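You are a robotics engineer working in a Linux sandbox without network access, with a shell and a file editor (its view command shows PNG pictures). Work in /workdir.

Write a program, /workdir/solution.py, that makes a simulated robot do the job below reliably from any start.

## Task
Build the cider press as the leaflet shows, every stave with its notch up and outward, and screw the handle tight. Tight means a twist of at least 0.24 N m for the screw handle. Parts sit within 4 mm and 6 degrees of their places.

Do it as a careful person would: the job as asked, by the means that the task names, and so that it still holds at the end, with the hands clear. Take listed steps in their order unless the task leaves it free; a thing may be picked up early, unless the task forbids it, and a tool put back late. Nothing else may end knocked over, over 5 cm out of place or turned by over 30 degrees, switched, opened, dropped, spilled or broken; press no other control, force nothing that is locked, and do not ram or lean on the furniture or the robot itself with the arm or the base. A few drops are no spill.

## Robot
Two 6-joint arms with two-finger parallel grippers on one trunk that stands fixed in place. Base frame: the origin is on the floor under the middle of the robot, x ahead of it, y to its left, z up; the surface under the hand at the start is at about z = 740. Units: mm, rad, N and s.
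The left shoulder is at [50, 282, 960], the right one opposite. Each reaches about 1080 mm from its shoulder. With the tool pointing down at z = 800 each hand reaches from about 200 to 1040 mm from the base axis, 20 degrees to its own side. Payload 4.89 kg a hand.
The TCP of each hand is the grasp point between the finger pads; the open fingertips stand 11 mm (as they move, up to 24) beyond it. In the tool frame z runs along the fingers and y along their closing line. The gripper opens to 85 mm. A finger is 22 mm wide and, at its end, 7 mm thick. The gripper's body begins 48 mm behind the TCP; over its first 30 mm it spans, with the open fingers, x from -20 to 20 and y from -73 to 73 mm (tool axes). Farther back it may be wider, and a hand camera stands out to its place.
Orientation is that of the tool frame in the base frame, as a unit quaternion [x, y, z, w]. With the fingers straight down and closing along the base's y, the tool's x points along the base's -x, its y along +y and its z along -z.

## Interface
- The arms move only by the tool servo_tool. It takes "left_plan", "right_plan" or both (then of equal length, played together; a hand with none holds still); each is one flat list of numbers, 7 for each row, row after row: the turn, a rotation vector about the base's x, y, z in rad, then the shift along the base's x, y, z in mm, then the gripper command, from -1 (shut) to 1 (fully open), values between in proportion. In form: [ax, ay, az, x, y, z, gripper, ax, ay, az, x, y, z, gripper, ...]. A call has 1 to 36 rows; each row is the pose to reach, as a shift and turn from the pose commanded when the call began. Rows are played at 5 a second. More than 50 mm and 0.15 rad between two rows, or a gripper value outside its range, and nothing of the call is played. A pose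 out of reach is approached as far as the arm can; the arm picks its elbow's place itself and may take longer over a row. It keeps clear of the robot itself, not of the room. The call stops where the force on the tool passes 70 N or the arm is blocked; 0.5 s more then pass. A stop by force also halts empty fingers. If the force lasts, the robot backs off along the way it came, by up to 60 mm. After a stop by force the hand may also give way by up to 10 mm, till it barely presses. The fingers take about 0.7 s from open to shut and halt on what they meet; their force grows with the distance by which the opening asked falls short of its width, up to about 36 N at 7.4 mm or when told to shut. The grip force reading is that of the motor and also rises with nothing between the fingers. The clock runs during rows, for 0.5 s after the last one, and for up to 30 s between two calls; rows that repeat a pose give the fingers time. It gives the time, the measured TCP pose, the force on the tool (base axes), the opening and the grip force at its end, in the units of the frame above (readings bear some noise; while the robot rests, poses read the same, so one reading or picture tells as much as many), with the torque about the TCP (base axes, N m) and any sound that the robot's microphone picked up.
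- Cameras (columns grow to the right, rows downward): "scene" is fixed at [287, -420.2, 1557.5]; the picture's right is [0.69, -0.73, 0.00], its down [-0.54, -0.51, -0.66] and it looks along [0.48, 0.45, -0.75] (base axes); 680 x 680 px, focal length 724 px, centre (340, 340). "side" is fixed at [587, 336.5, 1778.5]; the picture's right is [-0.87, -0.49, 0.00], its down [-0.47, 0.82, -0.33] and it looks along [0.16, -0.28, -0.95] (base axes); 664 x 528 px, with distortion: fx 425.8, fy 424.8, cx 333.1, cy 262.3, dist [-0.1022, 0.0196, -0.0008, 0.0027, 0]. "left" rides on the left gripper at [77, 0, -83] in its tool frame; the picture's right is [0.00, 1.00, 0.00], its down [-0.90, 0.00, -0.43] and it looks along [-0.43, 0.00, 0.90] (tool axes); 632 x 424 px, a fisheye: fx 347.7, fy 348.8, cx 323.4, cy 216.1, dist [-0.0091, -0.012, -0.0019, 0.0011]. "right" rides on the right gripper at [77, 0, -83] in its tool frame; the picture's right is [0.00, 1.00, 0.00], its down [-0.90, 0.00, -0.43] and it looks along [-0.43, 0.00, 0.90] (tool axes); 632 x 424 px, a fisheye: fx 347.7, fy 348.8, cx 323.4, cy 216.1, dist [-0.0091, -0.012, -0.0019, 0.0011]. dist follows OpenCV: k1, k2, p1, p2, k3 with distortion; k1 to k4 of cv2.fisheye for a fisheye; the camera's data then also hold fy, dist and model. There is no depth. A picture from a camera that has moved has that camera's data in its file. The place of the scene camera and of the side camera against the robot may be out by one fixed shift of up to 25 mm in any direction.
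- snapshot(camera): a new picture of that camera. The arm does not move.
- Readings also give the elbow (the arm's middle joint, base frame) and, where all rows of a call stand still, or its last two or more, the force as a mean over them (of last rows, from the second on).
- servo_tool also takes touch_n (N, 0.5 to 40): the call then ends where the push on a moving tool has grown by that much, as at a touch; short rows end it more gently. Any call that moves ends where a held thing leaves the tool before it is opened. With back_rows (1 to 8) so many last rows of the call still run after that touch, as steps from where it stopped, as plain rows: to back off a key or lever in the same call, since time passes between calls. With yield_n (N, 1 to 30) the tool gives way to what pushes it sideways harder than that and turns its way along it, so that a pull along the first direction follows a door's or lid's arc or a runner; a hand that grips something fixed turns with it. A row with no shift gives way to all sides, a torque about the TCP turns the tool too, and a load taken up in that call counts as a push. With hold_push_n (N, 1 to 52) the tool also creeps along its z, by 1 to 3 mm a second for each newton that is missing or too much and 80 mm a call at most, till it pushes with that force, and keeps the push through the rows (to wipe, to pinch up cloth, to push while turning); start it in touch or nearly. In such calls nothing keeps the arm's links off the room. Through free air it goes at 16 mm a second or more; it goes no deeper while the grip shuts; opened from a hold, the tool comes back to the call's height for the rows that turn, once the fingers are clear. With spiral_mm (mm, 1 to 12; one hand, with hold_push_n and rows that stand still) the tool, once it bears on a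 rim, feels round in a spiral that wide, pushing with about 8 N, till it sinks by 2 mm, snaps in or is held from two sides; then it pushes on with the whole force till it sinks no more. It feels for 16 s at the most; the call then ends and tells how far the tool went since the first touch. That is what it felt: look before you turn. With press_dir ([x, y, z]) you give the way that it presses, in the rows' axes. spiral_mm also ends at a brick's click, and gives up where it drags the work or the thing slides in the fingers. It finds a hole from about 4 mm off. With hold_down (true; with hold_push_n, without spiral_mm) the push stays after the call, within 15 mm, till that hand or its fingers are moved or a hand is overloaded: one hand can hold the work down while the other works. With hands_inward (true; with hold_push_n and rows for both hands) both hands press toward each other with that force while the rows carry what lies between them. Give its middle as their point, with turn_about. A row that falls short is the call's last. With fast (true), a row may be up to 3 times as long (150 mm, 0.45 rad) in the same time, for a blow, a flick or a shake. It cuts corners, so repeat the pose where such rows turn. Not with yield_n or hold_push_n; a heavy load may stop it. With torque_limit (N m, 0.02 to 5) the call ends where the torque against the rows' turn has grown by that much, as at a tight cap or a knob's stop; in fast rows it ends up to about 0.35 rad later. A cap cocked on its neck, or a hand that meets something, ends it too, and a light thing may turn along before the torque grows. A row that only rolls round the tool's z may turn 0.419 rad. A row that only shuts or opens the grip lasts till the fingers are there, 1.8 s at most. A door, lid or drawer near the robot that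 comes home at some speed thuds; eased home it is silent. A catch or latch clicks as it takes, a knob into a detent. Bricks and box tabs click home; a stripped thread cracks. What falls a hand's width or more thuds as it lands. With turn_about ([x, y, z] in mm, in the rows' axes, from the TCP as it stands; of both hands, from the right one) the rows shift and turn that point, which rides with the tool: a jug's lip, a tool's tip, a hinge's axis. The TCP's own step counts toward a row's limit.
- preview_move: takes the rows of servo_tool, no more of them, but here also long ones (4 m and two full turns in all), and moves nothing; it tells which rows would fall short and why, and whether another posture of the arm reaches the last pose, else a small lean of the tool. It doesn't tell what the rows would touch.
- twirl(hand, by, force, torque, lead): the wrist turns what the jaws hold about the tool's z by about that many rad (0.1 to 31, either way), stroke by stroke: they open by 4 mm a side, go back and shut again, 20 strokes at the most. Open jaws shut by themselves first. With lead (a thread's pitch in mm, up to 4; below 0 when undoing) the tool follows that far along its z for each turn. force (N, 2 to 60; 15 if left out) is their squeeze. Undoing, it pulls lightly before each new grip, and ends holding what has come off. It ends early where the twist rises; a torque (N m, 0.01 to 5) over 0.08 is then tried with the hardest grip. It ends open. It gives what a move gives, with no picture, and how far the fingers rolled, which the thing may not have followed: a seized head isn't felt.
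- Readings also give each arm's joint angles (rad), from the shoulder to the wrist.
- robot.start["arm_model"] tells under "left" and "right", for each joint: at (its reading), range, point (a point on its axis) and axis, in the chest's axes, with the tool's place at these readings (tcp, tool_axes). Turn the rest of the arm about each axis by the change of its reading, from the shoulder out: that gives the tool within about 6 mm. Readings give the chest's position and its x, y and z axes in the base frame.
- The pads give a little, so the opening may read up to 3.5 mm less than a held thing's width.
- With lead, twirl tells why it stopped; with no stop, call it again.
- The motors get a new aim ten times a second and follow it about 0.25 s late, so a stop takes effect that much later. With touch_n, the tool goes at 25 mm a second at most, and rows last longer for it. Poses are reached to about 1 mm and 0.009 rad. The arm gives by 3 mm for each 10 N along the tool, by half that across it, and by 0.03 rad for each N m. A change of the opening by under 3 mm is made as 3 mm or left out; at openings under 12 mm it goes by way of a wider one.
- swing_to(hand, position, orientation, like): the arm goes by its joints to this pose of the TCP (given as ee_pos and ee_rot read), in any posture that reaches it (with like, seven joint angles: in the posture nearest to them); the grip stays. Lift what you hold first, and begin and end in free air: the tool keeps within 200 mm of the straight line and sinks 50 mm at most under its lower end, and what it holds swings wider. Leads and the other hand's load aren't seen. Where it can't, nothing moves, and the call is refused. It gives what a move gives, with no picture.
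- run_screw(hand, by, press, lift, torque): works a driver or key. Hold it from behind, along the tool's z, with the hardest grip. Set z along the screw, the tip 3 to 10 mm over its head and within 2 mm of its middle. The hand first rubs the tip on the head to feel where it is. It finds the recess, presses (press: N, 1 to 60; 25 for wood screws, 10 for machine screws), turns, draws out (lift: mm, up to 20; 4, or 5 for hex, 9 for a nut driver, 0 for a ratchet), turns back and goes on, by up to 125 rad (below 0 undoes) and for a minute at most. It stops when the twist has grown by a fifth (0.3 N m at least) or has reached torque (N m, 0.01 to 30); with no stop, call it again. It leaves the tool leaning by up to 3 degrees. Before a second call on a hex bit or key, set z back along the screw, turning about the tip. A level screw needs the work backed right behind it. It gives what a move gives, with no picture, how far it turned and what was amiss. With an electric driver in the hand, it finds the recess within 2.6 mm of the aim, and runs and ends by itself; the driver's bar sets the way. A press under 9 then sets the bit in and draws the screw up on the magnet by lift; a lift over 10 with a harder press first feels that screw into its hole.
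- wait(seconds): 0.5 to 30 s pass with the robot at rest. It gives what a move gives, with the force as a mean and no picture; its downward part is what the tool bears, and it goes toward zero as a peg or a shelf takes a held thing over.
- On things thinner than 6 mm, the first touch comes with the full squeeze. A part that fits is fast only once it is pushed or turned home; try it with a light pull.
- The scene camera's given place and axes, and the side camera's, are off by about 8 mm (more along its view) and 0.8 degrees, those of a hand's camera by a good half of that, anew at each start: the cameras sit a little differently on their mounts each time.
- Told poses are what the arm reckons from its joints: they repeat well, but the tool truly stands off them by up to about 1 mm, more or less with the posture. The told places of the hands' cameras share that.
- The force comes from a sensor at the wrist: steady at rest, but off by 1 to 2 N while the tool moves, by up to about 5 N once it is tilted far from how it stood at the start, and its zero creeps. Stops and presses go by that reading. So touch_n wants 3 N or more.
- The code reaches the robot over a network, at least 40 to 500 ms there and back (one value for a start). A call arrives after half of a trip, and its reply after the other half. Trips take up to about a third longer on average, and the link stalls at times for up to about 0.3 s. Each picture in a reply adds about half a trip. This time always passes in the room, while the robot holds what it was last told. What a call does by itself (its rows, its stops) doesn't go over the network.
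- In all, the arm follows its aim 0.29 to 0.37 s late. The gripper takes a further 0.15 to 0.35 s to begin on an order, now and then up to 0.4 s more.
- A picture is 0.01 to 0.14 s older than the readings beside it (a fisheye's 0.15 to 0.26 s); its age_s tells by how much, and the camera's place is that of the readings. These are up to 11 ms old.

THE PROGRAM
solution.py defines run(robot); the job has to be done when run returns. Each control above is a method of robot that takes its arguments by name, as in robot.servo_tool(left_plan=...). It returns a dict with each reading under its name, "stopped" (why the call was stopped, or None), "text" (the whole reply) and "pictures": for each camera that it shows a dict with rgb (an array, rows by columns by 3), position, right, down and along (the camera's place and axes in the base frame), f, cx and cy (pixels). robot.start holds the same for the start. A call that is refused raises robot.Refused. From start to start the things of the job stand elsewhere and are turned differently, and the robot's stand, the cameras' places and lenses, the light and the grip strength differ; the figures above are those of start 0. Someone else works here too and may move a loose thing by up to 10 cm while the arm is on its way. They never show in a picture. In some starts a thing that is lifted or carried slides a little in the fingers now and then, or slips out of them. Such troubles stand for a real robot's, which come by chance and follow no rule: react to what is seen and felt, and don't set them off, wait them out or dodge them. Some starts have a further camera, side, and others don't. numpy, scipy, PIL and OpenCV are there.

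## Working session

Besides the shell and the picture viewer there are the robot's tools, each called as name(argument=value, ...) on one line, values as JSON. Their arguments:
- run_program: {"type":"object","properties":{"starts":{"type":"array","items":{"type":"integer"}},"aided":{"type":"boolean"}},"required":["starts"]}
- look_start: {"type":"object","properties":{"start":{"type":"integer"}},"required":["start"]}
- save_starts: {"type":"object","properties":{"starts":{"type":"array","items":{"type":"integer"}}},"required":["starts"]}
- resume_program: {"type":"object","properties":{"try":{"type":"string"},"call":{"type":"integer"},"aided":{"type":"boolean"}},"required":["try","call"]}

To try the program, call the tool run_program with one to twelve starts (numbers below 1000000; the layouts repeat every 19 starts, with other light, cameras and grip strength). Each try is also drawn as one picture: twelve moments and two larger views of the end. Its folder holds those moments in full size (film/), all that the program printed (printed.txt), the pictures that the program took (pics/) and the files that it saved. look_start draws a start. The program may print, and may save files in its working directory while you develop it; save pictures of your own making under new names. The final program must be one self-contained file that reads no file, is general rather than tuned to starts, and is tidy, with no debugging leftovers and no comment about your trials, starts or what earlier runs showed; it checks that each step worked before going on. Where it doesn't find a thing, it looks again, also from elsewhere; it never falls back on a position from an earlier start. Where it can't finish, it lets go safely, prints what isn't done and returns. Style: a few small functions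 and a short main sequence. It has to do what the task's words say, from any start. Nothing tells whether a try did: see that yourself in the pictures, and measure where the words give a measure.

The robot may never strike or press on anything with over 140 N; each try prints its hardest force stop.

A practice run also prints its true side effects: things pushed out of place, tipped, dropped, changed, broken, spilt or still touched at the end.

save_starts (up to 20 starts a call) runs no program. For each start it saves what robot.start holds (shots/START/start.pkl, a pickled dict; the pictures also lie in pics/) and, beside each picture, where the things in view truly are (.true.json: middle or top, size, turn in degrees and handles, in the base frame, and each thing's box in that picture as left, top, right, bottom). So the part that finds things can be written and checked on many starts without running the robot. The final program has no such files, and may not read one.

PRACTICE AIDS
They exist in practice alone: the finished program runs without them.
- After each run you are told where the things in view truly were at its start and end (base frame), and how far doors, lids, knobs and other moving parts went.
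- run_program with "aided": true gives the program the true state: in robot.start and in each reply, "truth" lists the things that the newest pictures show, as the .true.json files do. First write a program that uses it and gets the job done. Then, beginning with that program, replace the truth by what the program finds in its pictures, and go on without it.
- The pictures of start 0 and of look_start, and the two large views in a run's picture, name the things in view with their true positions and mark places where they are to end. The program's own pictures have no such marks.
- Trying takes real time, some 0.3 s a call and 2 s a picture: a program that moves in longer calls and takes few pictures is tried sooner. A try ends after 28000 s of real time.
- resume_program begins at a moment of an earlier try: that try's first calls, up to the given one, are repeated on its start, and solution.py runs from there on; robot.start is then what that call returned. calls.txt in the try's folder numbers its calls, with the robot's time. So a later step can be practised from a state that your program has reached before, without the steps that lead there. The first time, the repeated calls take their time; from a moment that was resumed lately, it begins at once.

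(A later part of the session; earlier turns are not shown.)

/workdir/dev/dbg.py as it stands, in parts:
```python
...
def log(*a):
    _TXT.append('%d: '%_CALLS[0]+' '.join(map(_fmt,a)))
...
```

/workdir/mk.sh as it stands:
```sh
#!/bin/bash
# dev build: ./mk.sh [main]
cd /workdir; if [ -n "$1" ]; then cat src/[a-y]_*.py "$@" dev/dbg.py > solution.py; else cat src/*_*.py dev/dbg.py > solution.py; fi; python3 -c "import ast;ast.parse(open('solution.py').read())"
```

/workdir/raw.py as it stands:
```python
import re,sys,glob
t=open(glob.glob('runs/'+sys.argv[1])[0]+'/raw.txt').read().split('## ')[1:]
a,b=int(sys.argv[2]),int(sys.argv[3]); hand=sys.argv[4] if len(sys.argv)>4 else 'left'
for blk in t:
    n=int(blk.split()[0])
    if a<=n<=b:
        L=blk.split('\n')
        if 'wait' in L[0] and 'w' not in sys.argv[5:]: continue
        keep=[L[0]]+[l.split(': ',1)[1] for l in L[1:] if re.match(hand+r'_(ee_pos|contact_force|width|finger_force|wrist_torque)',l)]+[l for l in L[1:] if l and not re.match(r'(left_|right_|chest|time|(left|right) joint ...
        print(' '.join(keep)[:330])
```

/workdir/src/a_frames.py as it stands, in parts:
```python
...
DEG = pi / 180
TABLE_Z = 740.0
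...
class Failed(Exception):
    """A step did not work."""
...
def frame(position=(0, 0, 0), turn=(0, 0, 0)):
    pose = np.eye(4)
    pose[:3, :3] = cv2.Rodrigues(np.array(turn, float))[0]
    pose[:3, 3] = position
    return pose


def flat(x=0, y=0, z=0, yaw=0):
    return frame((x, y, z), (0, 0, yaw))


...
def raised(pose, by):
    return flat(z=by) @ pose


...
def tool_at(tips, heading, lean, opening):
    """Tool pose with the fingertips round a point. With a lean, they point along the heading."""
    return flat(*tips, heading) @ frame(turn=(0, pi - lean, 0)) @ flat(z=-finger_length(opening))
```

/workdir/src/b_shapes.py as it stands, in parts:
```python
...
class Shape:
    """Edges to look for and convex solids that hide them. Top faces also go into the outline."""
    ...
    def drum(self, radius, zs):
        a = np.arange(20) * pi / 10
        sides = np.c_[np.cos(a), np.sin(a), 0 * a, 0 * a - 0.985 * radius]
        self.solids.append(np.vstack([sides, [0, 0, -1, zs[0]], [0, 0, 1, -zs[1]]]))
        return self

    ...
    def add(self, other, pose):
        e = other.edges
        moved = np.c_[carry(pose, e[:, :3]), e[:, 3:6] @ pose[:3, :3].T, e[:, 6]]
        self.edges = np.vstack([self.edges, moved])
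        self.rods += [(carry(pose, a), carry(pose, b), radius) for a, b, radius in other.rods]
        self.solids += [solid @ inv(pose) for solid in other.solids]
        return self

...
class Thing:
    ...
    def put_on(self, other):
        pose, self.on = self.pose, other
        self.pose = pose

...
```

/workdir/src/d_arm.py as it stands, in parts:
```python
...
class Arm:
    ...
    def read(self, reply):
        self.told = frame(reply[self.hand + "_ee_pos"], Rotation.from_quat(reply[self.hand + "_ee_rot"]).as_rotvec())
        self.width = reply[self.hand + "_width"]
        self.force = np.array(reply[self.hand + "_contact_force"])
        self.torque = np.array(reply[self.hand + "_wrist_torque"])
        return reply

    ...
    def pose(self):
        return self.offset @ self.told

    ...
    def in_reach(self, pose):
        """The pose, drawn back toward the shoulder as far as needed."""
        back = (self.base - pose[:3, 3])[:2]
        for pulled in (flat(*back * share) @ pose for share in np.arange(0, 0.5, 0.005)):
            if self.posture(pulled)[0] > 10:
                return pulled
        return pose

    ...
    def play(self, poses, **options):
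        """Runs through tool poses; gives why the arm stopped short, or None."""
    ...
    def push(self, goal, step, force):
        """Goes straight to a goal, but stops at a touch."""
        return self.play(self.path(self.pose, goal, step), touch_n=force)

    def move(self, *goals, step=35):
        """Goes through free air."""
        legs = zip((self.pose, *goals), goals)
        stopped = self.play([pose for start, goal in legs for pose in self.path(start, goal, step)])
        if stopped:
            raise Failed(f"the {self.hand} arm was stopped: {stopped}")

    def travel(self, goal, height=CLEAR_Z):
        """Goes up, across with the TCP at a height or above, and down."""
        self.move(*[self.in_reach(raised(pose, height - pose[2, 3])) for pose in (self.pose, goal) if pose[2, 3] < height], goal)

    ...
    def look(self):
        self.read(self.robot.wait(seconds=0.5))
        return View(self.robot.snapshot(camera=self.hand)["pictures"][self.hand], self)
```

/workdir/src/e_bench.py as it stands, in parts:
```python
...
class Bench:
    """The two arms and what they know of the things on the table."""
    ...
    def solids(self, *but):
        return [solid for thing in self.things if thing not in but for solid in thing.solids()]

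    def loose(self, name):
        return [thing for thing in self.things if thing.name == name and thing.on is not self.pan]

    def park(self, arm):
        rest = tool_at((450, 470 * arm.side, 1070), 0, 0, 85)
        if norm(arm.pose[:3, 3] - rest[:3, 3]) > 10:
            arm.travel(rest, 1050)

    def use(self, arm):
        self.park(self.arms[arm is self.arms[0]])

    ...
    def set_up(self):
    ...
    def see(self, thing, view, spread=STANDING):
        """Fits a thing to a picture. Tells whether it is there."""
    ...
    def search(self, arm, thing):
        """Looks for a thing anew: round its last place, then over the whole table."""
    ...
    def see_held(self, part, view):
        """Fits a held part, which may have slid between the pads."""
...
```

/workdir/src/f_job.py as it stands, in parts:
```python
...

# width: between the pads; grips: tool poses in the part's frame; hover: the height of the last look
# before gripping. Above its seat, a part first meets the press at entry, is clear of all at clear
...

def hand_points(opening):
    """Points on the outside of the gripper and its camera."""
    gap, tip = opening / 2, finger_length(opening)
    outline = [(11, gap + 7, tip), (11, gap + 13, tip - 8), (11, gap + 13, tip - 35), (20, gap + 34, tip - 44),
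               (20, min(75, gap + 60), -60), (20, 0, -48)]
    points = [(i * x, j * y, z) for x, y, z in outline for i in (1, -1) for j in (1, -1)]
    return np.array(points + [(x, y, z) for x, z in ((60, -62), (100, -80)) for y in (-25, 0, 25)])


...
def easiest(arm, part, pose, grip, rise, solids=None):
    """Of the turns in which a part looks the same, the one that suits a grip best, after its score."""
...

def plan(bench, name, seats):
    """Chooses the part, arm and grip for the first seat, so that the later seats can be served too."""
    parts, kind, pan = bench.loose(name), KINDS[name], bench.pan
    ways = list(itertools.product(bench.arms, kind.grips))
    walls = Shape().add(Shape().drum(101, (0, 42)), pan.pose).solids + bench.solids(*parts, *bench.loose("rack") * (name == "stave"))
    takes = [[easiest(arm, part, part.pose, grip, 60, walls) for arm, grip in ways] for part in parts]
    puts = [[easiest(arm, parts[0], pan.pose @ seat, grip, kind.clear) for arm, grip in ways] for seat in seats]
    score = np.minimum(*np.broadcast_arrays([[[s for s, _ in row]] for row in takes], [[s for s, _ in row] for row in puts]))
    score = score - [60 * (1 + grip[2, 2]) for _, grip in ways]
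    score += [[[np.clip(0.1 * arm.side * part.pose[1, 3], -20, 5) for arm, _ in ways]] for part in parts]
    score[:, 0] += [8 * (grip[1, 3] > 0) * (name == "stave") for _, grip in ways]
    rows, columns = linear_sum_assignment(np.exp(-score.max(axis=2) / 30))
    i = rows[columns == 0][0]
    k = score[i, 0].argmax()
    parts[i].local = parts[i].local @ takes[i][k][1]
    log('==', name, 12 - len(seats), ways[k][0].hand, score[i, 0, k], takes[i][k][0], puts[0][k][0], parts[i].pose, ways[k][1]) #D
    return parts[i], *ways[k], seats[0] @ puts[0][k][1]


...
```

```bash
cd /workdir && awk -F: '$1>=381 && $1<=460' runs/012_start22/log.txt | cut -c1-170 | grep -v "see pan"; python3 dev/show.py 012_start22 4 1.0 200,100,480,424 100 101 102 103 104 106 108 110
```

```text
381:   held stave 96 [0.4 -0.0 -0.5|0.1 -0.4 0.1] 0.85 131  alt 0.86
381: seated [-0.7 -1.1 0.2|-0.4 -0.1 -0.5]
385:   see stave 97 [-0.2 -0.5 0.1|-0.1 0.1 0.1] 0.75 170
385: sits [-0.2 -0.5 0.1|-0.1 0.1 0.1]
385: == stave 11 left 57.28 55.90 58.98 [623.6 250.5 748.7|-0.0 -0.0 -163.6] [-2.5 -5.4 120.1|-116.4 116.4 20.5]
389:   see rack 98 [-0.1 -1.2 -0.2|-0.0 -0.0 -0.0] 0.88 58
389:   see stave 98 [0.2 0.6 0.3|-0.0 0.0 -0.0] 0.78 120
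392:   see rack 99 [-0.1 0.8 -0.2|-0.0 -0.0 -0.1] 0.88 58
392:   see stave 99 [-0.1 0.5 0.3|-0.0 0.0 0.0] 0.86 117
393: down None [0.1 0.3 -0.0|0.1 -0.3 -0.3] (1.10 -0.90 0.20)
394: shut 8.10 (0.50 -0.30 0.60)
395: lifted 8.10 (0.90 -0.70 -0.80)
397:   held stave 100 [-0.5 0.2 0.5|-0.3 0.8 -0.5] 0.89 97  alt 0.86
400:   held stave 101 [-0.0 -0.0 -0.8|-0.1 0.3 -0.1] 0.86 99  alt 0.81
403:   held stave 102 [1.5 0.0 -0.3|0.4 -11.1 -0.3] 0.82 71 SLID 0.64 alt 0.82
407: over (0, 0) [0.5 0.1 21.1|0.5 -0.6 0.2] (0.60 -4.80 0.00)
408: lower STOP8 3.91 (0.80 -3.20 -0.10) (-0.21 -0.09 0.03)
409: lower STOP3 4.01 (0.50 -3.70 0.60) (-0.28 -0.08 0.05)
409: MISS
412:   held stave 103 [-0.0 -0.1 -0.5|0.7 1.7 -0.1] 0.70 70  alt 0.70
414: over (0, 0) [-0.2 -0.4 19.2|-0.4 0.6 -0.2] (-0.30 -0.90 -0.80)
415: lower STOP7 4.90 (0.10 -1.00 0.70) (0.11 -0.02 0.03)
416: lower STOP4 4.80 (0.00 -1.40 0.60) (0.14 -0.06 0.04)
416: MISS
419:   held stave 104 [-0.4 0.4 0.5|0.7 0.3 -0.2] 0.76 70  alt 0.78
421: over (0, 1.2) [-0.2 0.1 20.4|-0.2 -0.3 -0.2] (0.50 -1.20 -1.00)
422: lower STOP7 4.35 (-0.20 -1.10 0.10) (0.08 -0.01 0.02)
423: lower STOP3 4.35 (-0.10 -0.90 0.70) (0.05 -0.04 0.01)
423: MISS
426:   held stave 105 [-0.0 -0.1 0.0|-0.4 -0.2 -0.1] 0.81 54  alt 0.75
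427: over (0, -1.2) [-0.2 0.2 20.6|-0.0 0.0 -0.1] (0.10 -0.80 -0.90)
428: lower STOP8 4.51 (0.40 -1.20 0.50) (0.03 -0.05 0.04)
429: lower STOP4 4.40 (0.30 -1.10 0.60) (0.11 -0.02 0.04)
429: MISS
432:   held stave 106 [-0.0 -0.0 -0.0|-0.5 -0.1 -0.3] 0.69 67  alt 0.77
436: over (1.2, 0) [-0.6 0.4 19.7|0.0 0.1 0.5] (-0.70 -0.70 -0.60)
437: lower STOP7 4.67 (-0.20 -0.70 0.60) (0.06 -0.03 0.03)
438: lower STOP4 4.67 (-0.20 -0.90 0.60) (0.11 -0.08 0.02)
438: MISS
441:   held stave 107 [-0.2 0.1 0.2|0.2 0.1 -0.2] 0.81 68  alt 0.78
443: over (-1.2, 0) [0.1 0.5 20.4|0.4 0.0 -0.0] (0.10 -3.00 -0.20)
444: lower STOP7 4.64 (0.80 -2.10 -0.10) (-0.03 -0.06 0.02)
445: lower STOP4 4.65 (0.30 -2.40 0.00) (-0.02 -0.21 0.03)
445: MISS
448:   held stave 108 [0.1 0.0 -0.0|-0.0 0.0 -0.0] 0.78 49  alt 0.82
452: over (0, 2.4) [0.2 -0.4 20.5|-0.3 0.2 -0.1] (-0.30 -0.40 -0.40)
453: lower None 0.36 (0.80 -3.10 0.00) (-0.12 -0.19 0.05)
454: lower STOP4 1.03 (0.10 -1.80 0.60) (-0.05 -0.05 0.03)
456:   held stave 109 [-0.1 -0.0 0.1|0.4 -0.8 0.0] 0.70 60  alt 0.77
456: seated [1.6 2.6 -0.7|0.9 -0.1 -0.1]
460:   see stave 110 [2.3 0.1 0.4|0.0 -1.4 -0.1] 0.81 131
460: sits [2.3 0.1 0.4|0.0 -1.4 -0.1]
460: == hoop 11 left 60.96 55.96 59.30 [383.5 349.9 741.7|0.0 0.0 -4.5] [80.5 -0.0 31.9|-127.3 127.3 0.0]
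```

View /workdir/v/a.png

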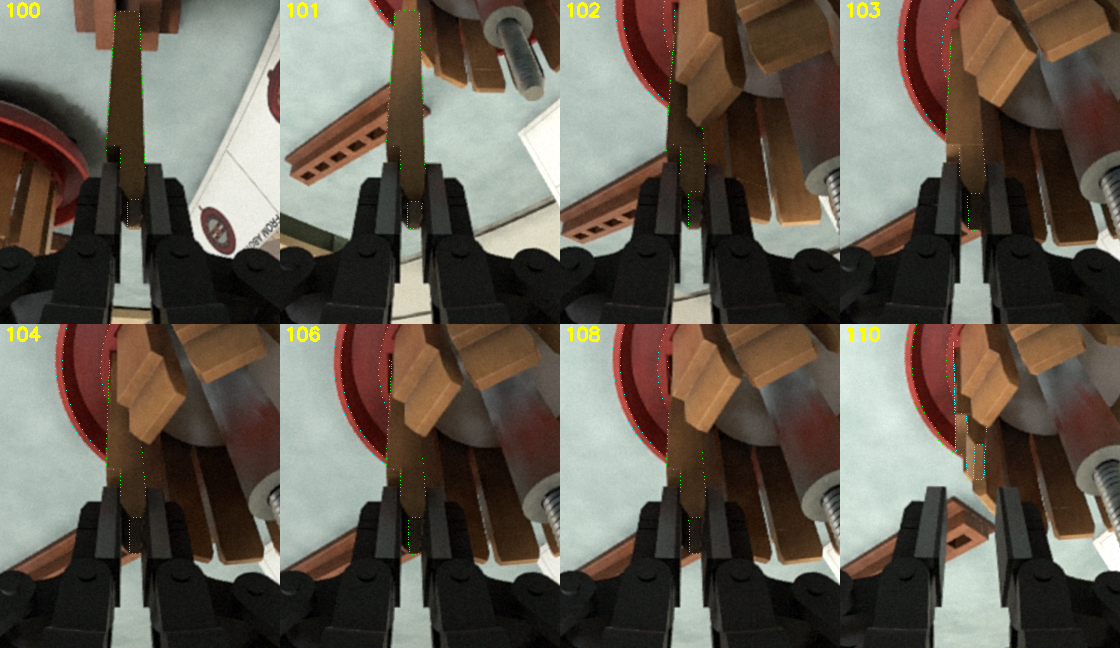

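```bash
cd /workdir && grep -i -h "sound\|heard\|crack\|thud\|click" runs/012_*/raw.txt | cut -c1-200 | sort | uniq -c; python3 raw.py 012_start21 575 582 right w; cp solution.py keep012.py; cat > solution.py <<'E'
import numpy as np
def run(robot):
    def tq(n=6):
        rs=[robot.wait(seconds=0.5) for _ in range(n)]
        T=np.array([r['right_wrist_torque'] for r in rs]); return T[:,2].mean(),T[:,2].std(),rs[-1]
    print('open %.2f %.2f'%tq()[:2])
    robot.servo_tool(right_plan=[0,0,0,0,0,0,-1]*3)
    print('shut %.2f %.2f'%tq()[:2])
    tot=0
    for d in [.01]*6+[.02]*6+[.05]*6+[.1]*5:
        r=robot.servo_tool(right_plan=[0,0,-d/2,0,0,0,-1,0,0,-d,0,0,0,-1]); tot+=d
        m,s,w=tq(4)
        extra=[l for l in r['text'].split('\n') if 'sound' in l or 'heard' in l or 'stopped' in l]
        print('%.2f %.2f %.2f %.3f'%(tot,m,s,w['right_joint angles'][-1]),*extra,end=' | ')
E
```

```text
576 twirl {'hand': 'right', 'by': 15, 'force': 20, 'torque': 0.35, 'lead': 1.75} [463.7, -37.8, 974.0] [-0.1, -0.2, 0.2] [0.02, -0.03, 0.03] 48.3 0.0 fingers rolled: 14.992 strokes: 7
577 twirl {'hand': 'right', 'by': 15, 'force': 20, 'torque': 0.35, 'lead': 1.75} [463.2, -37.8, 970.4] [-0.6, 0.3, -0.3] [-0.03, -0.12, 0.02] 48.3 0.2 fingers rolled: 14.992 strokes: 6
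578 twirl {'hand': 'right', 'by': 15, 'force': 20, 'torque': 0.35, 'lead': 1.75} [463.1, -38.1, 968.4] [-0.6, 0.0, -0.2] [0.0, -0.09, 0.04] 47.9 0.0 fingers rolled: 8.395 strokes: 5 stopped: the twist at the wrist rose to the torque asked for
579 servo_tool {} [463.1, -38.0, 968.5] [-0.4, 0.2, -0.1] [-0.06, -0.09, 0.05] 31.1 30.7
580 servo_tool {'torque_limit': 0.3} [463.1, -38.0, 968.5] [-0.2, 0.1, 0.5] [-0.04, -0.05, 0.01] 31.1 30.8 stopped in row 3 (right hand): the torque grew by the amount asked; the commanded pose is now the measured one
581 wait {'seconds': 1} [463.1, -38.0, 968.5] [-0.7, -0.2, 1.0] [-0.04, -0.07, 0.02] 31.1 31.1
582 servo_tool {} [463.1, -38.0, 968.5] [-0.1, -0.2, 0.4] [0.03, -0.02, 0.04] 45.8 0.0
```

resume_program(try="012_start22", call=566)

```text
start 22: the program ran to its end; ended at 1156 s after 128 calls; force stops 0; side effects: press handle is still touched; picture: runs/013_start22/film.png
truly, at the start (base frame, mm): cider press pan middle [533.0, 58.0, 840.0], turned -108.0 degrees; basket stave middle [570.0, 434.0, 806.0], turned -164.0 degrees; basket stave middle [580.0, 398.0, 806.0], turned -164.0 degrees; basket stave middle [591.0, 361.0, 806.0], turned -164.0 degrees; basket stave middle [602.0, 325.0, 806.0], turned -164.0 degrees; basket stave middle [612.0, 288.0, 806.0], turned -164.0 degrees; basket stave middle [623.0, 252.0, 806.0], turned -164.0 degrees; basket stave middle [631.0, -144.0, 806.0], turned 175.0 degrees; basket stave middle [627.0, -182.0, 806.0], turned 175.0 degrees; basket stave middle [624.0, -220.0, 806.0], turned 175.0 degrees; basket stave middle [620.0, -258.0, 806.0], turned 175.0 degrees; basket stave middle [617.0, -296.0, 806.0], turned 175.0 degrees; basket stave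 middle [613.0, -333.0, 806.0], turned 175.0 degrees; basket hoop middle [385.0, 350.0, 750.0], turned -4.0 degrees; pressing plate middle [477.0, -160.0, 792.0], turned -102.0 degrees; pressing block middle [450.0, -373.0, 754.0], turned 68.0 degrees
truly, at the end (base frame, mm): cider press pan middle [533.0, 58.0, 840.0], turned -108.0 degrees; basket stave middle [603.0, 35.0, 820.0], turned -19.0 degrees; basket stave middle [558.0, -6.0, 820.0], turned -77.0 degrees; basket stave middle [604.0, 66.0, 820.0], turned 12.0 degrees; basket stave middle [586.0, 8.0, 820.0], turned -48.0 degrees; basket stave middle [485.0, 41.0, 820.0], turned -168.0 degrees; basket stave middle [500.0, 14.0, 820.0], turned -139.0 degrees; basket stave middle [488.0, 72.0, 820.0], turned 163.0 degrees; basket stave middle [504.0, 99.0, 820.0], turned 132.0 degrees; basket stave middle [532.0, 113.0, 820.0], turned 103.0 degrees; basket stave middle [564.0, 111.0, 820.0], turned 72.0 degrees; basket stave middle [527.0, -4.0, 820.0], turned -108.0 degrees; basket stave middle [590.0, 94.0, 820.0], turned 42.0 degrees; basket hoop middle [545.0, 53.0, 866.0], turned -107.0 degrees; pressing plate middle [545.0, 54.0, 832.0], turned -90.0 degrees; pressing block middle [545.0, 54.0, 898.0], turned 72.0 degrees
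open 0.06 0.00
shut 0.24 0.06
0.01 0.40 0.01 0.375 | 0.02 0.40 0.11 0.384 | 0.03 0.39 0.06 0.393 | 0.04 0.43 0.14 0.401 | 0.05 0.45 0.06 0.410 | 0.06 0.36 0.09 0.421 | 0.08 0.42 0.11 0.443 | 0.10 0.40 0.11 0.461 | 0.12 0.38 0.10 0.482 | 0.14 0.35 0.07 0.501 | 0.16 0.32 0.12 0.522 | 0.18 0.30 0.08 0.545 | 0.23 0.22 0.09 0.600 | 0.28 0.18 0.12 0.653 | 0.33 0.15 0.10 0.702 | 0.38 0.10 0.12 0.749 | 0.43 0.03 0.12 0.805 | 0.48 -0.11 0.11 0.857 | 0.58 0.43 0.07 0.941 | 0.68 0.31 0.08 1.044 | 0.78 0.19 0.08 1.147 | 0.88 0.12 0.11 1.248 | 0.98 -0.07 0.10 1.353 |
```

```bash
cd /workdir && python3 - <<'E'
s=open('src/f_job.py').read()
head=s[:s.index("# width: between")]
hand=s[s.index("def hand_points"):s.index("def plan(")]
body='''# width: between the pads; hover: the height of the last look before gripping; grips: tool poses on the part
Hold = namedtuple("Hold", "width hover grips")
HOLDS = {
    "plate": Hold(30, 40, [tool_at((5.8, 0, 80), 0, 35 * DEG, 30)]),
    "stave": Hold(8, 30, [tool_at((-2.5, side * (0.28 * lean - 2.8), 97.5), side * pi / 2, lean * DEG, 8)
                          for side in (1, -1) for lean in (20, 30)]),
    "hoop": Hold(33, 35, [tool_at((80.5, 0, 9), side * pi / 2, 0, 33) for side in (1, -1)]),
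    "block": Hold(44, 40, [tool_at((0, 0, 10), 0, lean * DEG, 44) for lean in (0, 25)]),
    "washer": Hold(40, 25, [tool_at((0, 0, 2), 0, 0, 40), tool_at((4, 0, 5.8), 0, 20 * DEG, 40)]),
    "handle": Hold(32, 28, [tool_at((0, 0, 22), heading, 0, 32) for heading in (0, pi / 2)]),
}
AIMS = [(0, 0), (0, 0), (0, 1.2), (0, -1.2), (1.2, 0), (-1.2, 0), (0, 2.4), (0, -2.4)]


class Seat(Thing):
    """A place for a part, with the heights above it at which the part enters, is clear of all and is let go.

    From aside by some distance, the camera sees past the held part.
    """

    def __init__(self, on, local, entry, clear, release=0, aside=0):
        super().__init__("seat", None, local, on)
        self.entry, self.clear, self.release, self.aside = entry, clear, release, aside


''' + hand.replace("KINDS","HOLDS") + '''def plan(bench, parts, seats):
    """Chooses the part, arm and grip for the first seat, so that the later seats can be served too."""
    stave = parts[0].name == "stave"
    ways = list(itertools.product(bench.arms, HOLDS[parts[0].name].grips))
    walls = Shape().add(Shape().drum(101, (0, 42)), bench.pan.pose).solids + bench.solids(*parts, *[part.on for part in parts])
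    takes = [[easiest(arm, part, part.pose, grip, 60, walls) for arm, grip in ways] for part in parts]
    puts = [[easiest(arm, parts[0], seat.pose, grip, seat.clear) for arm, grip in ways] for seat in seats]
    score = np.minimum([[[s for s, _ in row]] for row in takes], [[s for s, _ in row] for row in puts])
    score -= [60 * (1 + grip[2, 2]) for _, grip in ways]
    score += [[[np.clip(0.1 * arm.side * part.pose[1, 3], -20, 5) for arm, _ in ways]] for part in parts]
    score[:, 0] += [8 * stave * (grip[1, 3] > 0) for _, grip in ways]
    rows, columns = linear_sum_assignment(np.exp(-score.max(axis=2) / 30))
    i = rows[columns == 0][0]
    k = score[i, 0].argmax()
    parts[i].local = parts[i].local @ takes[i][k][1]
    seats[0].local = seats[0].local @ puts[0][k][1]
    log('==', parts[0].name, 12 - len(seats), ways[k][0].hand, score[i, 0, k], takes[i][k][0], puts[0][k][0], parts[i].pose, ways[k][1]) #D
    return parts[i], *ways[k]


def pick(bench, arm, part, grip):
    """Takes a part and lifts it."""
    hold = HOLDS[part.name]

    def sight():
        view = arm.look()
        if not (bench.see(part, view) if part.on is None else
                bench.see(part.on, view) and bench.see(part, view, (1, 1, 1, 1e-4, 1e-4, .005))):
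            raise Failed(f"the {part.name} is not where it was")
        return part.pose @ grip

    bench.use(arm)
    arm.opening = hold.width + (20 if part.on is None else 14)
    arm.travel(arm.in_reach(raised(part.pose @ grip, hold.hover + 40) @ flat(z=-40)))
    arm.move(raised(sight(), hold.hover))
    goal = sight()
    if arm.push(goal, 5, 6):
        arm.push(goal, 3, 6)
    log('down', inv(goal) @ arm.pose, arm.force) #D
    if norm(goal[:3, 3] - arm.pose[:3, 3]) > 2.5:
        raise Failed(f"the fingers did not get round the {part.name}")
    arm.grip(0)
    log('shut', arm.width, arm.force) #D
    if abs(arm.width - hold.width) > 3:
        raise Failed(f"the fingers missed the {part.name}")
    part.on, part.local = arm, frame((inv(arm.pose) @ goal)[:3, 3] * [1, 0, 1]) @ inv(grip)
    arm.move(raised(arm.pose, 35), step=8)
    log('lifted', arm.width, arm.force) #D


def bring(bench, arm, part, seat):
    """Carries a held part over its seat, and takes the bearings of both from one picture."""
    tool = raised(seat.pose, seat.clear) @ inv(part.local)
    back = np.array([*tool[:2, 0] / norm(tool[:2, 0]), 0])
    arm.travel(arm.in_reach(frame(seat.aside * back) @ tool), TABLE_Z + 215 + arm.pose[2, 3] - part.pose[2, 3])
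    view = arm.look()
    bench.see_held(part, view)
    if seat.on and not bench.see(seat.on, view):
        raise Failed(f"the {seat.on.name} is not where it was")
    arm.move(raised(seat.pose, seat.clear) @ inv(part.local), step=20)


def lower(arm, part, seat, height, step):
    """Pushes a held part down toward a height over its seat, for as long as it goes on. Gives what is left."""
    before, left = np.inf, part.pose[2, 3] - seat.pose[2, 3] - height
    while before - left > 1 and left > 1.5:
        stopped = arm.push(raised(arm.pose, -left), step, 7)
        before, left = left, part.pose[2, 3] - seat.pose[2, 3] - height
        log('lower', stopped, left + height, arm.force, arm.torque) #D
        if arm.width < 2:
            raise Failed(f"the {part.name} slipped out of the fingers")
    return left


def insert(bench, arm, part, seat):
    """Lines a held part up and lowers it to its seat; where it meets a rim, tries again close by."""
    for aim in AIMS:
        bring(bench, arm, part, seat)
        if lower(arm, part, seat, seat.entry + 4, 5) < 2:
            if seat.on and not seat.aside:
                bench.see(seat.on, arm.look())
            for _ in range(3):
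                off = (seat.pose @ flat(*aim) - part.pose)[:2, 3]
                if norm(off) > 0.5:
                    arm.move(flat(*off) @ arm.pose)
            log('over', aim, inv(seat.pose) @ part.pose, arm.force) #D
            if lower(arm, part, seat, max(seat.entry - 6, 0), 1.5) < 2 and lower(arm, part, seat, seat.release - 3, 3) < 7:
                return
        log('MISS') #D
        arm.move(raised(arm.pose, seat.pose[2, 3] + seat.clear - part.pose[2, 3]), step=10)
    raise Failed(f"the {part.name} does not go in")


def twist(arm):
    """The steady twist on the wrist about the upright."""
    return np.mean([arm.read(arm.robot.wait(seconds=0.5))[arm.hand + "_wrist_torque"][2] for _ in range(4)])


def tighten(arm):
    """Runs the handle down the thread, then measures what twist it stands."""
    for _ in range(6):
        reply = arm.read(arm.robot.twirl(hand=arm.hand, by=20, force=20, torque=0.35, lead=1.75))
        log('twirl', reply['stopped'], arm.pose, arm.width, arm.force) #D
        if reply["stopped"]:
            rest = twist(arm)
            arm.grip(0)
            for _ in range(15):
                arm.play([arm.pose @ flat(yaw=0.02), arm.pose @ flat(yaw=0.04)])
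                t = twist(arm) - rest #D
                log('twist', t, rest) #D
                if twist(arm) - rest > 0.29:
                    return
    raise Failed("the handle does not get tight")


def release(bench, arm, part, seat):
    """Lets go of a part, backs off and checks that it sits right."""
    part.on, part.local = seat.on, seat.local
    arm.grip(HOLDS[part.name].width + (10 if part.name == "stave" else 14))
    arm.move(arm.pose @ flat(z=-45), step=10)
    view = arm.look()
    if seat.on:
        bench.see(seat.on, view)
    if not bench.see(part, view, (1, 1, 1, .02, .02, .02)):
        log('NOT SEEN') #D
    log('sits', inv(seat.pose) @ part.pose) #D


def install(bench, name, seats):
    """Puts a part on the first of the seats."""
    for _ in range(4):
        part, arm, grip = plan(bench, bench.loose(name), seats)
        try:
            pick(bench, arm, part, grip)
            insert(bench, arm, part, seats[0])
            if name == "handle":
                tighten(arm)
            return release(bench, arm, part, seats[0])
        except Failed as trouble:
            print(trouble)
            log('TROUBLE', trouble) #D
            arm.look() #D
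            if part.on is arm and arm.width > 2:
                raise
            part.put_on(None)
            arm.move(raised(arm.pose, 40))
            bench.search(arm, part)
    raise Failed(f"the {name} is not in place")


def run(robot):
    bench = Bench(robot)
    pan = bench.pan
    try:
        bench.set_up()
        install(bench, "plate", [Seat(pan, flat(z=40), 160, 175, aside=120)])
        sockets = [Seat(pan, flat(yaw=k * pi / 6) @ flat(60.5, 0, 24), 16, 125) for k in range(12)]
        for k in range(12):
            install(bench, "stave", sockets[k:])
        install(bench, "hoop", [Seat(pan, flat(z=116), 20, 100, release=11)])
        install(bench, "block", [Seat(pan, flat(z=144), 56, 70, aside=60)])
        install(bench, "washer", [Seat(pan, flat(z=172), 28, 45, aside=40)])
        install(bench, "handle", [Seat(pan, flat(z=182), 18, 35, release=11, aside=40)])
        print("The press is built.")
    except Failed as trouble:
        print("Not done:", trouble)
        for arm in bench.arms: #D
            arm.look() #D
        return #D
    for arm in bench.arms:
        bench.park(arm)
'''
open('src/f_job.py','w').write(head+body)
E
./mk.sh; cat > sm.sh <<'E'
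#!/bin/bash
for d in /workdir/runs/$1*; do echo "--- $(basename $d) $(grep -c MISS $d/log.txt) misses"; grep -E "MISS|SLID|TROUBLE|NOT SEEN|twist [-0-9]$2" $d/log.txt | cut -c1-170; grep -i -h "sound\|heard\|crack\|thud\|click" $d/raw.txt | cut -c1-150; done
E
chmod +x sm.sh
```

```text
(no output)
```

run_program(starts=[23,24,25,26])

```text
start 23: the program ran to its end; ended at 449 s after 222 calls; force stops 0; side effects: none; picture: runs/014_start23/film.png
truly, at the start (base frame, mm): cider press pan middle [433.0, 98.0, 840.0], turned -82.0 degrees; basket stave middle [598.0, 484.0, 806.0], turned -175.0 degrees; basket stave middle [601.0, 447.0, 806.0], turned -175.0 degrees; basket stave middle [605.0, 409.0, 806.0], turned -175.0 degrees; basket stave middle [608.0, 371.0, 806.0], turned -175.0 degrees; basket stave middle [611.0, 333.0, 806.0], turned -175.0 degrees; basket stave middle [614.0, 295.0, 806.0], turned -175.0 degrees; basket stave middle [556.0, -79.0, 806.0], turned -162.0 degrees; basket stave middle [568.0, -116.0, 806.0], turned -162.0 degrees; basket stave middle [580.0, -152.0, 806.0], turned -162.0 degrees; basket stave middle [592.0, -188.0, 806.0], turned -162.0 degrees; basket stave middle [604.0, -224.0, 806.0], turned -162.0 degrees; basket stave middle [616.0, -260.0, 806.0], turned -162.0 degrees; basket hoop middle [423.0, 406.0, 750.0], turned -17.0 degrees; pressing plate middle [446.0, -104.0, 792.0], turned -90.0 degrees; pressing block middle [408.0, -380.0, 754.0], turned -19.0 degrees
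truly, at the end (base frame, mm): cider press pan middle [433.0, 98.0, 840.0], turned -82.0 degrees; basket stave middle [598.0, 484.0, 806.0], turned -175.0 degrees; basket stave middle [601.0, 447.0, 806.0], turned -175.0 degrees; basket stave middle [506.0, 108.0, 820.0], turned 8.0 degrees; basket stave middle [483.0, 52.0, 820.0], turned -52.0 degrees; basket stave middle [454.0, 39.0, 820.0], turned -82.0 degrees; basket stave middle [502.0, 77.0, 820.0], turned -22.0 degrees; basket stave middle [556.0, -79.0, 806.0], turned -162.0 degrees; basket stave middle [568.0, -116.0, 806.0], turned -162.0 degrees; basket stave middle [580.0, -152.0, 806.0], turned -162.0 degrees; basket stave middle [592.0, -188.0, 806.0], turned -160.0 degrees; basket stave middle [604.0, -224.0, 806.0], turned -162.0 degrees; basket stave middle [616.0, -260.0, 806.0], turned -162.0 degrees; basket hoop middle [423.0, 406.0, 750.0], turned -17.0 degrees; pressing plate middle [445.0, 99.0, 832.0], turned -83.0 degrees; pressing block middle [408.0, -380.0, 754.0], turned -19.0 degrees
the right arm was stopped: stopped in row 5 (right hand): the held thing left the tool; the commanded pose is now the measured one
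Not done: the stave is not to be found

start 24: the program ran to its end; ended at 218 s after 111 calls; force stops 0; side effects: none; picture: runs/014_start24/film.png
truly, at the start (base frame, mm): cider press pan middle [407.0, -12.0, 840.0], turned -81.0 degrees; basket stave middle [548.0, 377.0, 806.0], turned 168.0 degrees; basket stave middle [540.0, 340.0, 806.0], turned 168.0 degrees; basket stave middle [532.0, 303.0, 806.0], turned 168.0 degrees; basket stave middle [524.0, 265.0, 806.0], turned 168.0 degrees; basket stave middle [517.0, 228.0, 806.0], turned 168.0 degrees; basket stave middle [509.0, 191.0, 806.0], turned 168.0 degrees; basket stave middle [532.0, -208.0, 806.0], turned -176.0 degrees; basket stave middle [534.0, -246.0, 806.0], turned -176.0 degrees; basket stave middle [537.0, -284.0, 806.0], turned -176.0 degrees; basket stave middle [539.0, -322.0, 806.0], turned -176.0 degrees; basket stave middle [542.0, -360.0, 806.0], turned -176.0 degrees; basket stave middle [544.0, -398.0, 806.0], turned -176.0 degrees; basket hoop middle [328.0, 255.0, 750.0], turned 36.0 degrees; pressing plate middle [410.0, -200.0, 792.0], turned -90.0 degrees; pressing block middle [429.0, -409.0, 754.0], turned 82.0 degrees
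truly, at the end (base frame, mm): cider press pan middle [407.0, -12.0, 840.0], turned -81.0 degrees; basket stave middle [548.0, 377.0, 806.0], turned 168.0 degrees; basket stave middle [540.0, 340.0, 806.0], turned 168.0 degrees; basket stave middle [532.0, 303.0, 806.0], turned 168.0 degrees; basket stave middle [524.0, 265.0, 806.0], turned 168.0 degrees; basket stave middle [517.0, 228.0, 806.0], turned 168.0 degrees; basket stave middle [509.0, 191.0, 806.0], turned 168.0 degrees; basket stave middle [532.0, -208.0, 806.0], turned -176.0 degrees; basket stave middle [534.0, -246.0, 806.0], turned -176.0 degrees; basket stave middle [537.0, -284.0, 806.0], turned -176.0 degrees; basket stave middle [539.0, -322.0, 806.0], turned -176.0 degrees; basket stave middle [542.0, -360.0, 806.0], turned -176.0 degrees; basket stave middle [544.0, -398.0, 806.0], turned -176.0 degrees; basket hoop middle [328.0, 255.0, 750.0], turned 36.0 degrees; pressing plate middle [420.0, -11.0, 832.0], turned -36.0 degrees; pressing block middle [429.0, -409.0, 754.0], turned 82.0 degrees
the stave is not where it was
Not done: the stave is not to be found

start 25: the program ran to its end; ended at 1071 s after 526 calls; force stops 0; side effects: none; picture: runs/014_start25/film.png
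truly, at the start (base frame, mm): cider press pan middle [640.0, 43.0, 840.0], turned 94.0 degrees; basket stave middle [667.0, 391.0, 806.0], turned 174.0 degrees; basket stave middle [663.0, 353.0, 806.0], turned 174.0 degrees; basket stave middle [659.0, 316.0, 806.0], turned 174.0 degrees; basket stave middle [655.0, 278.0, 806.0], turned 174.0 degrees; basket stave middle [651.0, 240.0, 806.0], turned 174.0 degrees; basket stave middle [647.0, 202.0, 806.0], turned 174.0 degrees; basket stave middle [733.0, -112.0, 806.0], turned 174.0 degrees; basket stave middle [729.0, -150.0, 806.0], turned 174.0 degrees; basket stave middle [725.0, -187.0, 806.0], turned 174.0 degrees; basket stave middle [721.0, -225.0, 806.0], turned 174.0 degrees; basket stave middle [717.0, -263.0, 806.0], turned 174.0 degrees; basket stave middle [713.0, -301.0, 806.0], turned 174.0 degrees; basket hoop middle [459.0, 289.0, 750.0], turned 75.0 degrees; pressing plate middle [603.0, -207.0, 792.0], turned -87.0 degrees; pressing block middle [644.0, -427.0, 754.0], turned 143.0 degrees
truly, at the end (base frame, mm): cider press pan middle [640.0, 43.0, 840.0], turned 94.0 degrees; basket stave middle [654.0, 96.0, 820.0], turned 65.0 degrees; basket stave middle [677.0, 76.0, 820.0], turned 34.0 degrees; basket stave middle [687.0, 46.0, 820.0], turned 5.0 degrees; basket stave middle [631.0, -19.0, 820.0], turned -86.0 degrees; basket stave middle [661.0, -8.0, 820.0], turned -56.0 degrees; basket stave middle [682.0, 16.0, 820.0], turned -26.0 degrees; basket stave middle [600.0, -12.0, 820.0], turned -115.0 degrees; basket stave middle [567.0, 37.0, 820.0], turned -175.0 degrees; basket stave middle [573.0, 68.0, 820.0], turned 154.0 degrees; basket stave middle [593.0, 92.0, 820.0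], turned 124.0 degrees; basket stave middle [622.0, 103.0, 820.0], turned 95.0 degrees; basket stave middle [577.0, 8.0, 820.0], turned -145.0 degrees; basket hoop middle [627.0, 41.0, 866.0], turned 95.0 degrees; pressing plate middle [627.0, 41.0, 832.0], turned -71.0 degrees; pressing block middle [627.0, 41.0, 898.0], turned -86.0 degrees
the left arm was stopped: stopped in row 6 (left hand): the held thing left the tool; the commanded pose is now the measured one
The press is built.

start 26: the program ran to its end; ended at 1601 s after 905 calls; force stops 0; side effects: press handle is still touched; picture: runs/014_start26/film.png
truly, at the start (base frame, mm): cider press pan middle [552.0, 94.0, 840.0], turned 112.0 degrees; basket stave middle [626.0, 528.0, 806.0], turned -173.0 degrees; basket stave middle [631.0, 490.0, 806.0], turned -173.0 degrees; basket stave middle [635.0, 452.0, 806.0], turned -173.0 degrees; basket stave middle [640.0, 415.0, 806.0], turned -173.0 degrees; basket stave middle [644.0, 377.0, 806.0], turned -173.0 degrees; basket stave middle [648.0, 339.0, 806.0], turned -173.0 degrees; basket stave middle [681.0, -131.0, 806.0], turned 169.0 degrees; basket stave middle [674.0, -168.0, 806.0], turned 169.0 degrees; basket stave middle [666.0, -206.0, 806.0], turned 169.0 degrees; basket stave middle [659.0, -243.0, 806.0], turned 169.0 degrees; basket stave middle [652.0, -280.0, 806.0], turned 169.0 degrees; basket stave middle [645.0, -318.0, 806.0], turned 169.0 degrees; basket hoop middle [465.0, 373.0, 750.0], turned -96.0 degrees; pressing plate middle [515.0, -154.0, 792.0], turned 68.0 degrees; pressing block middle [427.0, -323.0, 754.0], turned 96.0 degrees
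truly, at the end (base frame, mm): cider press pan middle [552.0, 94.0, 840.0], turned 111.0 degrees; basket stave middle [577.0, 136.0, 820.0], turned 52.0 degrees; basket stave middle [596.0, 111.0, 820.0], turned 22.0 degrees; basket stave middle [493.0, 126.0, 820.0], turned 141.0 degrees; basket stave middle [600.0, 80.0, 820.0], turned -8.0 degrees; basket stave middle [563.0, 33.0, 820.0], turned -69.0 degrees; basket stave middle [587.0, 52.0, 820.0], turned -38.0 degrees; basket stave middle [549.0, 149.0, 820.0], turned 83.0 degrees; basket stave middle [480.0, 98.0, 820.0], turned 172.0 degrees; basket stave middle [531.0, 29.0, 820.0], turned -98.0 degrees; basket stave middle [484.0, 67.0, 820.0], turned -158.0 degrees; basket stave middle [518.0, 145.0, 820.0], turned 111.0 degrees; basket stave middle [503.0, 42.0, 820.0], turned -128.0 degrees; basket hoop middle [541.0, 89.0, 866.0], turned -67.0 degrees; pressing plate middle [540.0, 89.0, 832.0], turned 82.0 degrees; pressing block middle [540.0, 88.0, 898.0], turned -68.0 degrees
the handle is not where it was
the handle does not get tight
Not done: the handle does not get tight
```

```bash
cd /workdir; ./sm.sh 014 | cut -c1-140 | awk '!/twist/ || c++<20'; for s in 23 24; do echo; tail -14 runs/014_start$s/log.txt | cut -c1-150; done; grep -B6 -A8 TROUBLE runs/014_start25/log.txt | cut -c1-150; grep twirl runs/014_start26/log.txt | cut -c1-170
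```

```text
--- 014_start23 0 misses
186: TROUBLE the right arm was stopped: stopped in row 5 (right hand): the held thing left the tool; the commanded pose is now the measured 
--- 014_start24 0 misses
76: TROUBLE the stave is not where it was
--- 014_start25 1 misses
310:   held stave 65 [4.2 -0.5 4.9|-0.2 -6.2 0.5] 0.75 106 SLID 0.59 alt 0.75
319: MISS
323:   held stave 67 [-2.5 0.1 2.4|1.0 7.0 0.6] 0.88 139 SLID 0.78 alt 0.88
447: TROUBLE the left arm was stopped: stopped in row 6 (left hand): the held thing left the tool; the commanded pose is now the measured on
508: twist 0.46 -0.00
517: twist 0.44 -0.00
--- 014_start26 0 misses
451: TROUBLE the handle is not where it was
486: twist 0.17 0.00
495: twist 0.20 0.00
504: twist 0.22 0.00
513: twist 0.18 0.00
522: twist 0.19 0.00
531: twist 0.15 0.00
540: twist 0.12 0.00
549: twist 0.13 0.00
558: twist 0.11 0.00
567: twist 0.08 0.00
576: twist 0.07 0.00
585: twist -0.02 0.00
594: twist -0.05 0.00
603: twist -0.07 0.00
612: twist -0.03 0.00
627: twist 0.24 0.01
636: twist 0.20 0.01
645: twist 0.19 0.01
899: TROUBLE the handle does not get tight

176:   see stave 37 [0.0 0.7 0.9|0.4 -0.1 0.1] 0.76 170
176: sits [0.0 0.7 0.9|0.4 -0.1 0.1]
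176: == stave 4 right 63.74 54.36 54.72 [592.1 -188.9 749.6|-0.0 -0.0 -161.9] [-2.5 5.4 120.1|116.4 116.4 -20.5]
180:   see rack 38 [0.3 -0.3 -0.4|0.0 -0.0 -0.4] 0.79 126
180:   see stave 38 [-0.3 -0.6 0.7|0.0 -0.0 0.1] 0.72 83
183:   see rack 39 [-0.3 -0.6 -0.6|0.0 -0.0 -0.0] 0.79 122
183:   see stave 39 [0.3 -0.4 0.6|0.0 0.0 0.1] 0.61 75
184: down [0.6 0.3 0.5|0.3 -0.1 -0.3] (0.10 0.50 1.10)
185: shut 8.00 (-0.20 0.60 1.10)
186: TROUBLE the right arm was stopped: stopped in row 5 (right hand): the held thing left the tool; the commanded pose is now the measured one
192: find [599.6 -205.8 739.9|-0.0 0.0 99.9] 0.52 125
195: find [581.2 -159.9 740.1|-0.0 -0.0 124.3] 0.40 188
198: find [609.7 -248.3 739.9|-0.0 0.0 -97.1] 0.38 274
218: find [363.5 359.5 740.8|-0.0 -0.0 -97.4] 0.33 245

65: lower STOP6 60.86 (3.00 4.50 -4.00) (-0.06 0.26 0.10)
66: lower STOP13 29.66 (2.90 1.90 -4.10) (0.08 0.17 0.09)
67: lower STOP11 1.47 (1.80 1.30 -2.80) (-0.02 0.15 0.11)
68: lower STOP2 1.57 (2.40 1.10 -2.70) (-0.03 0.21 0.08)
72:   see pan 17 [-0.2 0.2 0.7|0.0 -0.0 0.4] 0.68 414
72:   see plate 17 [-0.4 -0.6 0.5|-0.1 0.1 0.0] 0.86 255
72: sits [-0.4 -0.6 0.5|-0.1 0.1 0.0]
72: == stave 0 left 62.16 55.22 52.78 [523.8 266.1 749.7|0.0 -0.0 168.2] [-2.5 5.4 120.1|116.4 116.4 -20.5]
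76:   see rack 18 [0.0 0.0 0.0|-0.0 0.0 -0.0] 0.00 0
76: TROUBLE the stave is not where it was
82: find [528.0 284.7 740.0|-0.0 -0.0 -94.8] 0.44 103
85: find [524.6 290.1 740.1|-0.0 -0.0 99.0] 0.46 197
88: find [519.2 227.6 740.0|-0.0 0.0 167.4] 0.86 85
107: find [571.0 378.8 740.0|-0.0 0.0 -95.8] 0.52 204
436: == washer 11 left 64.82 59.85 59.82 [468.0 60.4 740.4|-0.0 0.0 -30.0] [-0.0 0.0 24.1|0.0 180.0 0.0]
440:   see washer 89 [1.7 0.7 -0.1|0.0 0.0 -0.0] 0.87 99
443:   see washer 90 [0.4 -0.3 0.1|0.0 -0.0 -0.0] 0.80 99
444: down [0.6 0.1 -0.2|-0.1 0.0 -0.3] (0.20 0.00 -0.30)
445: shut 40.00 (-0.10 0.40 -0.10)
446: lifted 40.00 (-0.20 0.10 -1.70)
447: TROUBLE the left arm was stopped: stopped in row 6 (left hand): the held thing left the tool; the commanded pose is now the measured one
453: find [463.3 45.6 740.2|-0.0 -0.0 -0.0] 0.95 101
453: == washer 11 left 64.38 59.94 59.82 [463.3 45.6 740.2|-0.0 -0.0 -30.0] [-0.0 0.0 24.1|0.0 180.0 0.0]
456:   see washer 93 [0.9 -0.7 -0.0|0.0 -0.0 -0.0] 0.85 99
459:   see washer 94 [0.5 0.1 0.2|0.0 -0.0 -0.0] 0.80 99
460: down [-0.0 0.4 -0.2|-0.3 0.1 0.3] (-0.30 -0.50 0.10)
461: shut 39.60 (-0.10 -0.60 0.10)
462: lifted 39.60 (0.50 -0.60 -1.50)
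465:   held washer 95 [0.2 -0.1 -0.7|0.1 0.5 -0.0] 0.77 81  alt 0.81
474: twirl None [539.6 89.0 974.5|152.7 94.9 -0.2] 48.40 (0.40 0.20 -0.30)
475: twirl None [540.2 89.6 971.5|-152.1 -96.1 1.4] 48.90 (0.20 0.20 0.70)
476: twirl the twist at the wrist rose to the torque asked for [540.0 89.5 970.1|32.8 -176.2 0.4] 47.60 (0.70 0.50 -0.60)
617: twirl the twist at the wrist rose to the torque asked for [539.8 89.4 969.6|-23.6 -177.4 0.2] 48.00 (-0.10 0.50 0.00)
758: twirl None [539.8 88.8 971.9|-153.0 -93.7 1.1] 47.20 (1.00 0.40 -0.70)
759: twirl the twist at the wrist rose to the torque asked for [540.3 88.6 972.1|-78.9 -160.7 0.5] 48.00 (0.10 0.80 -0.50)
```

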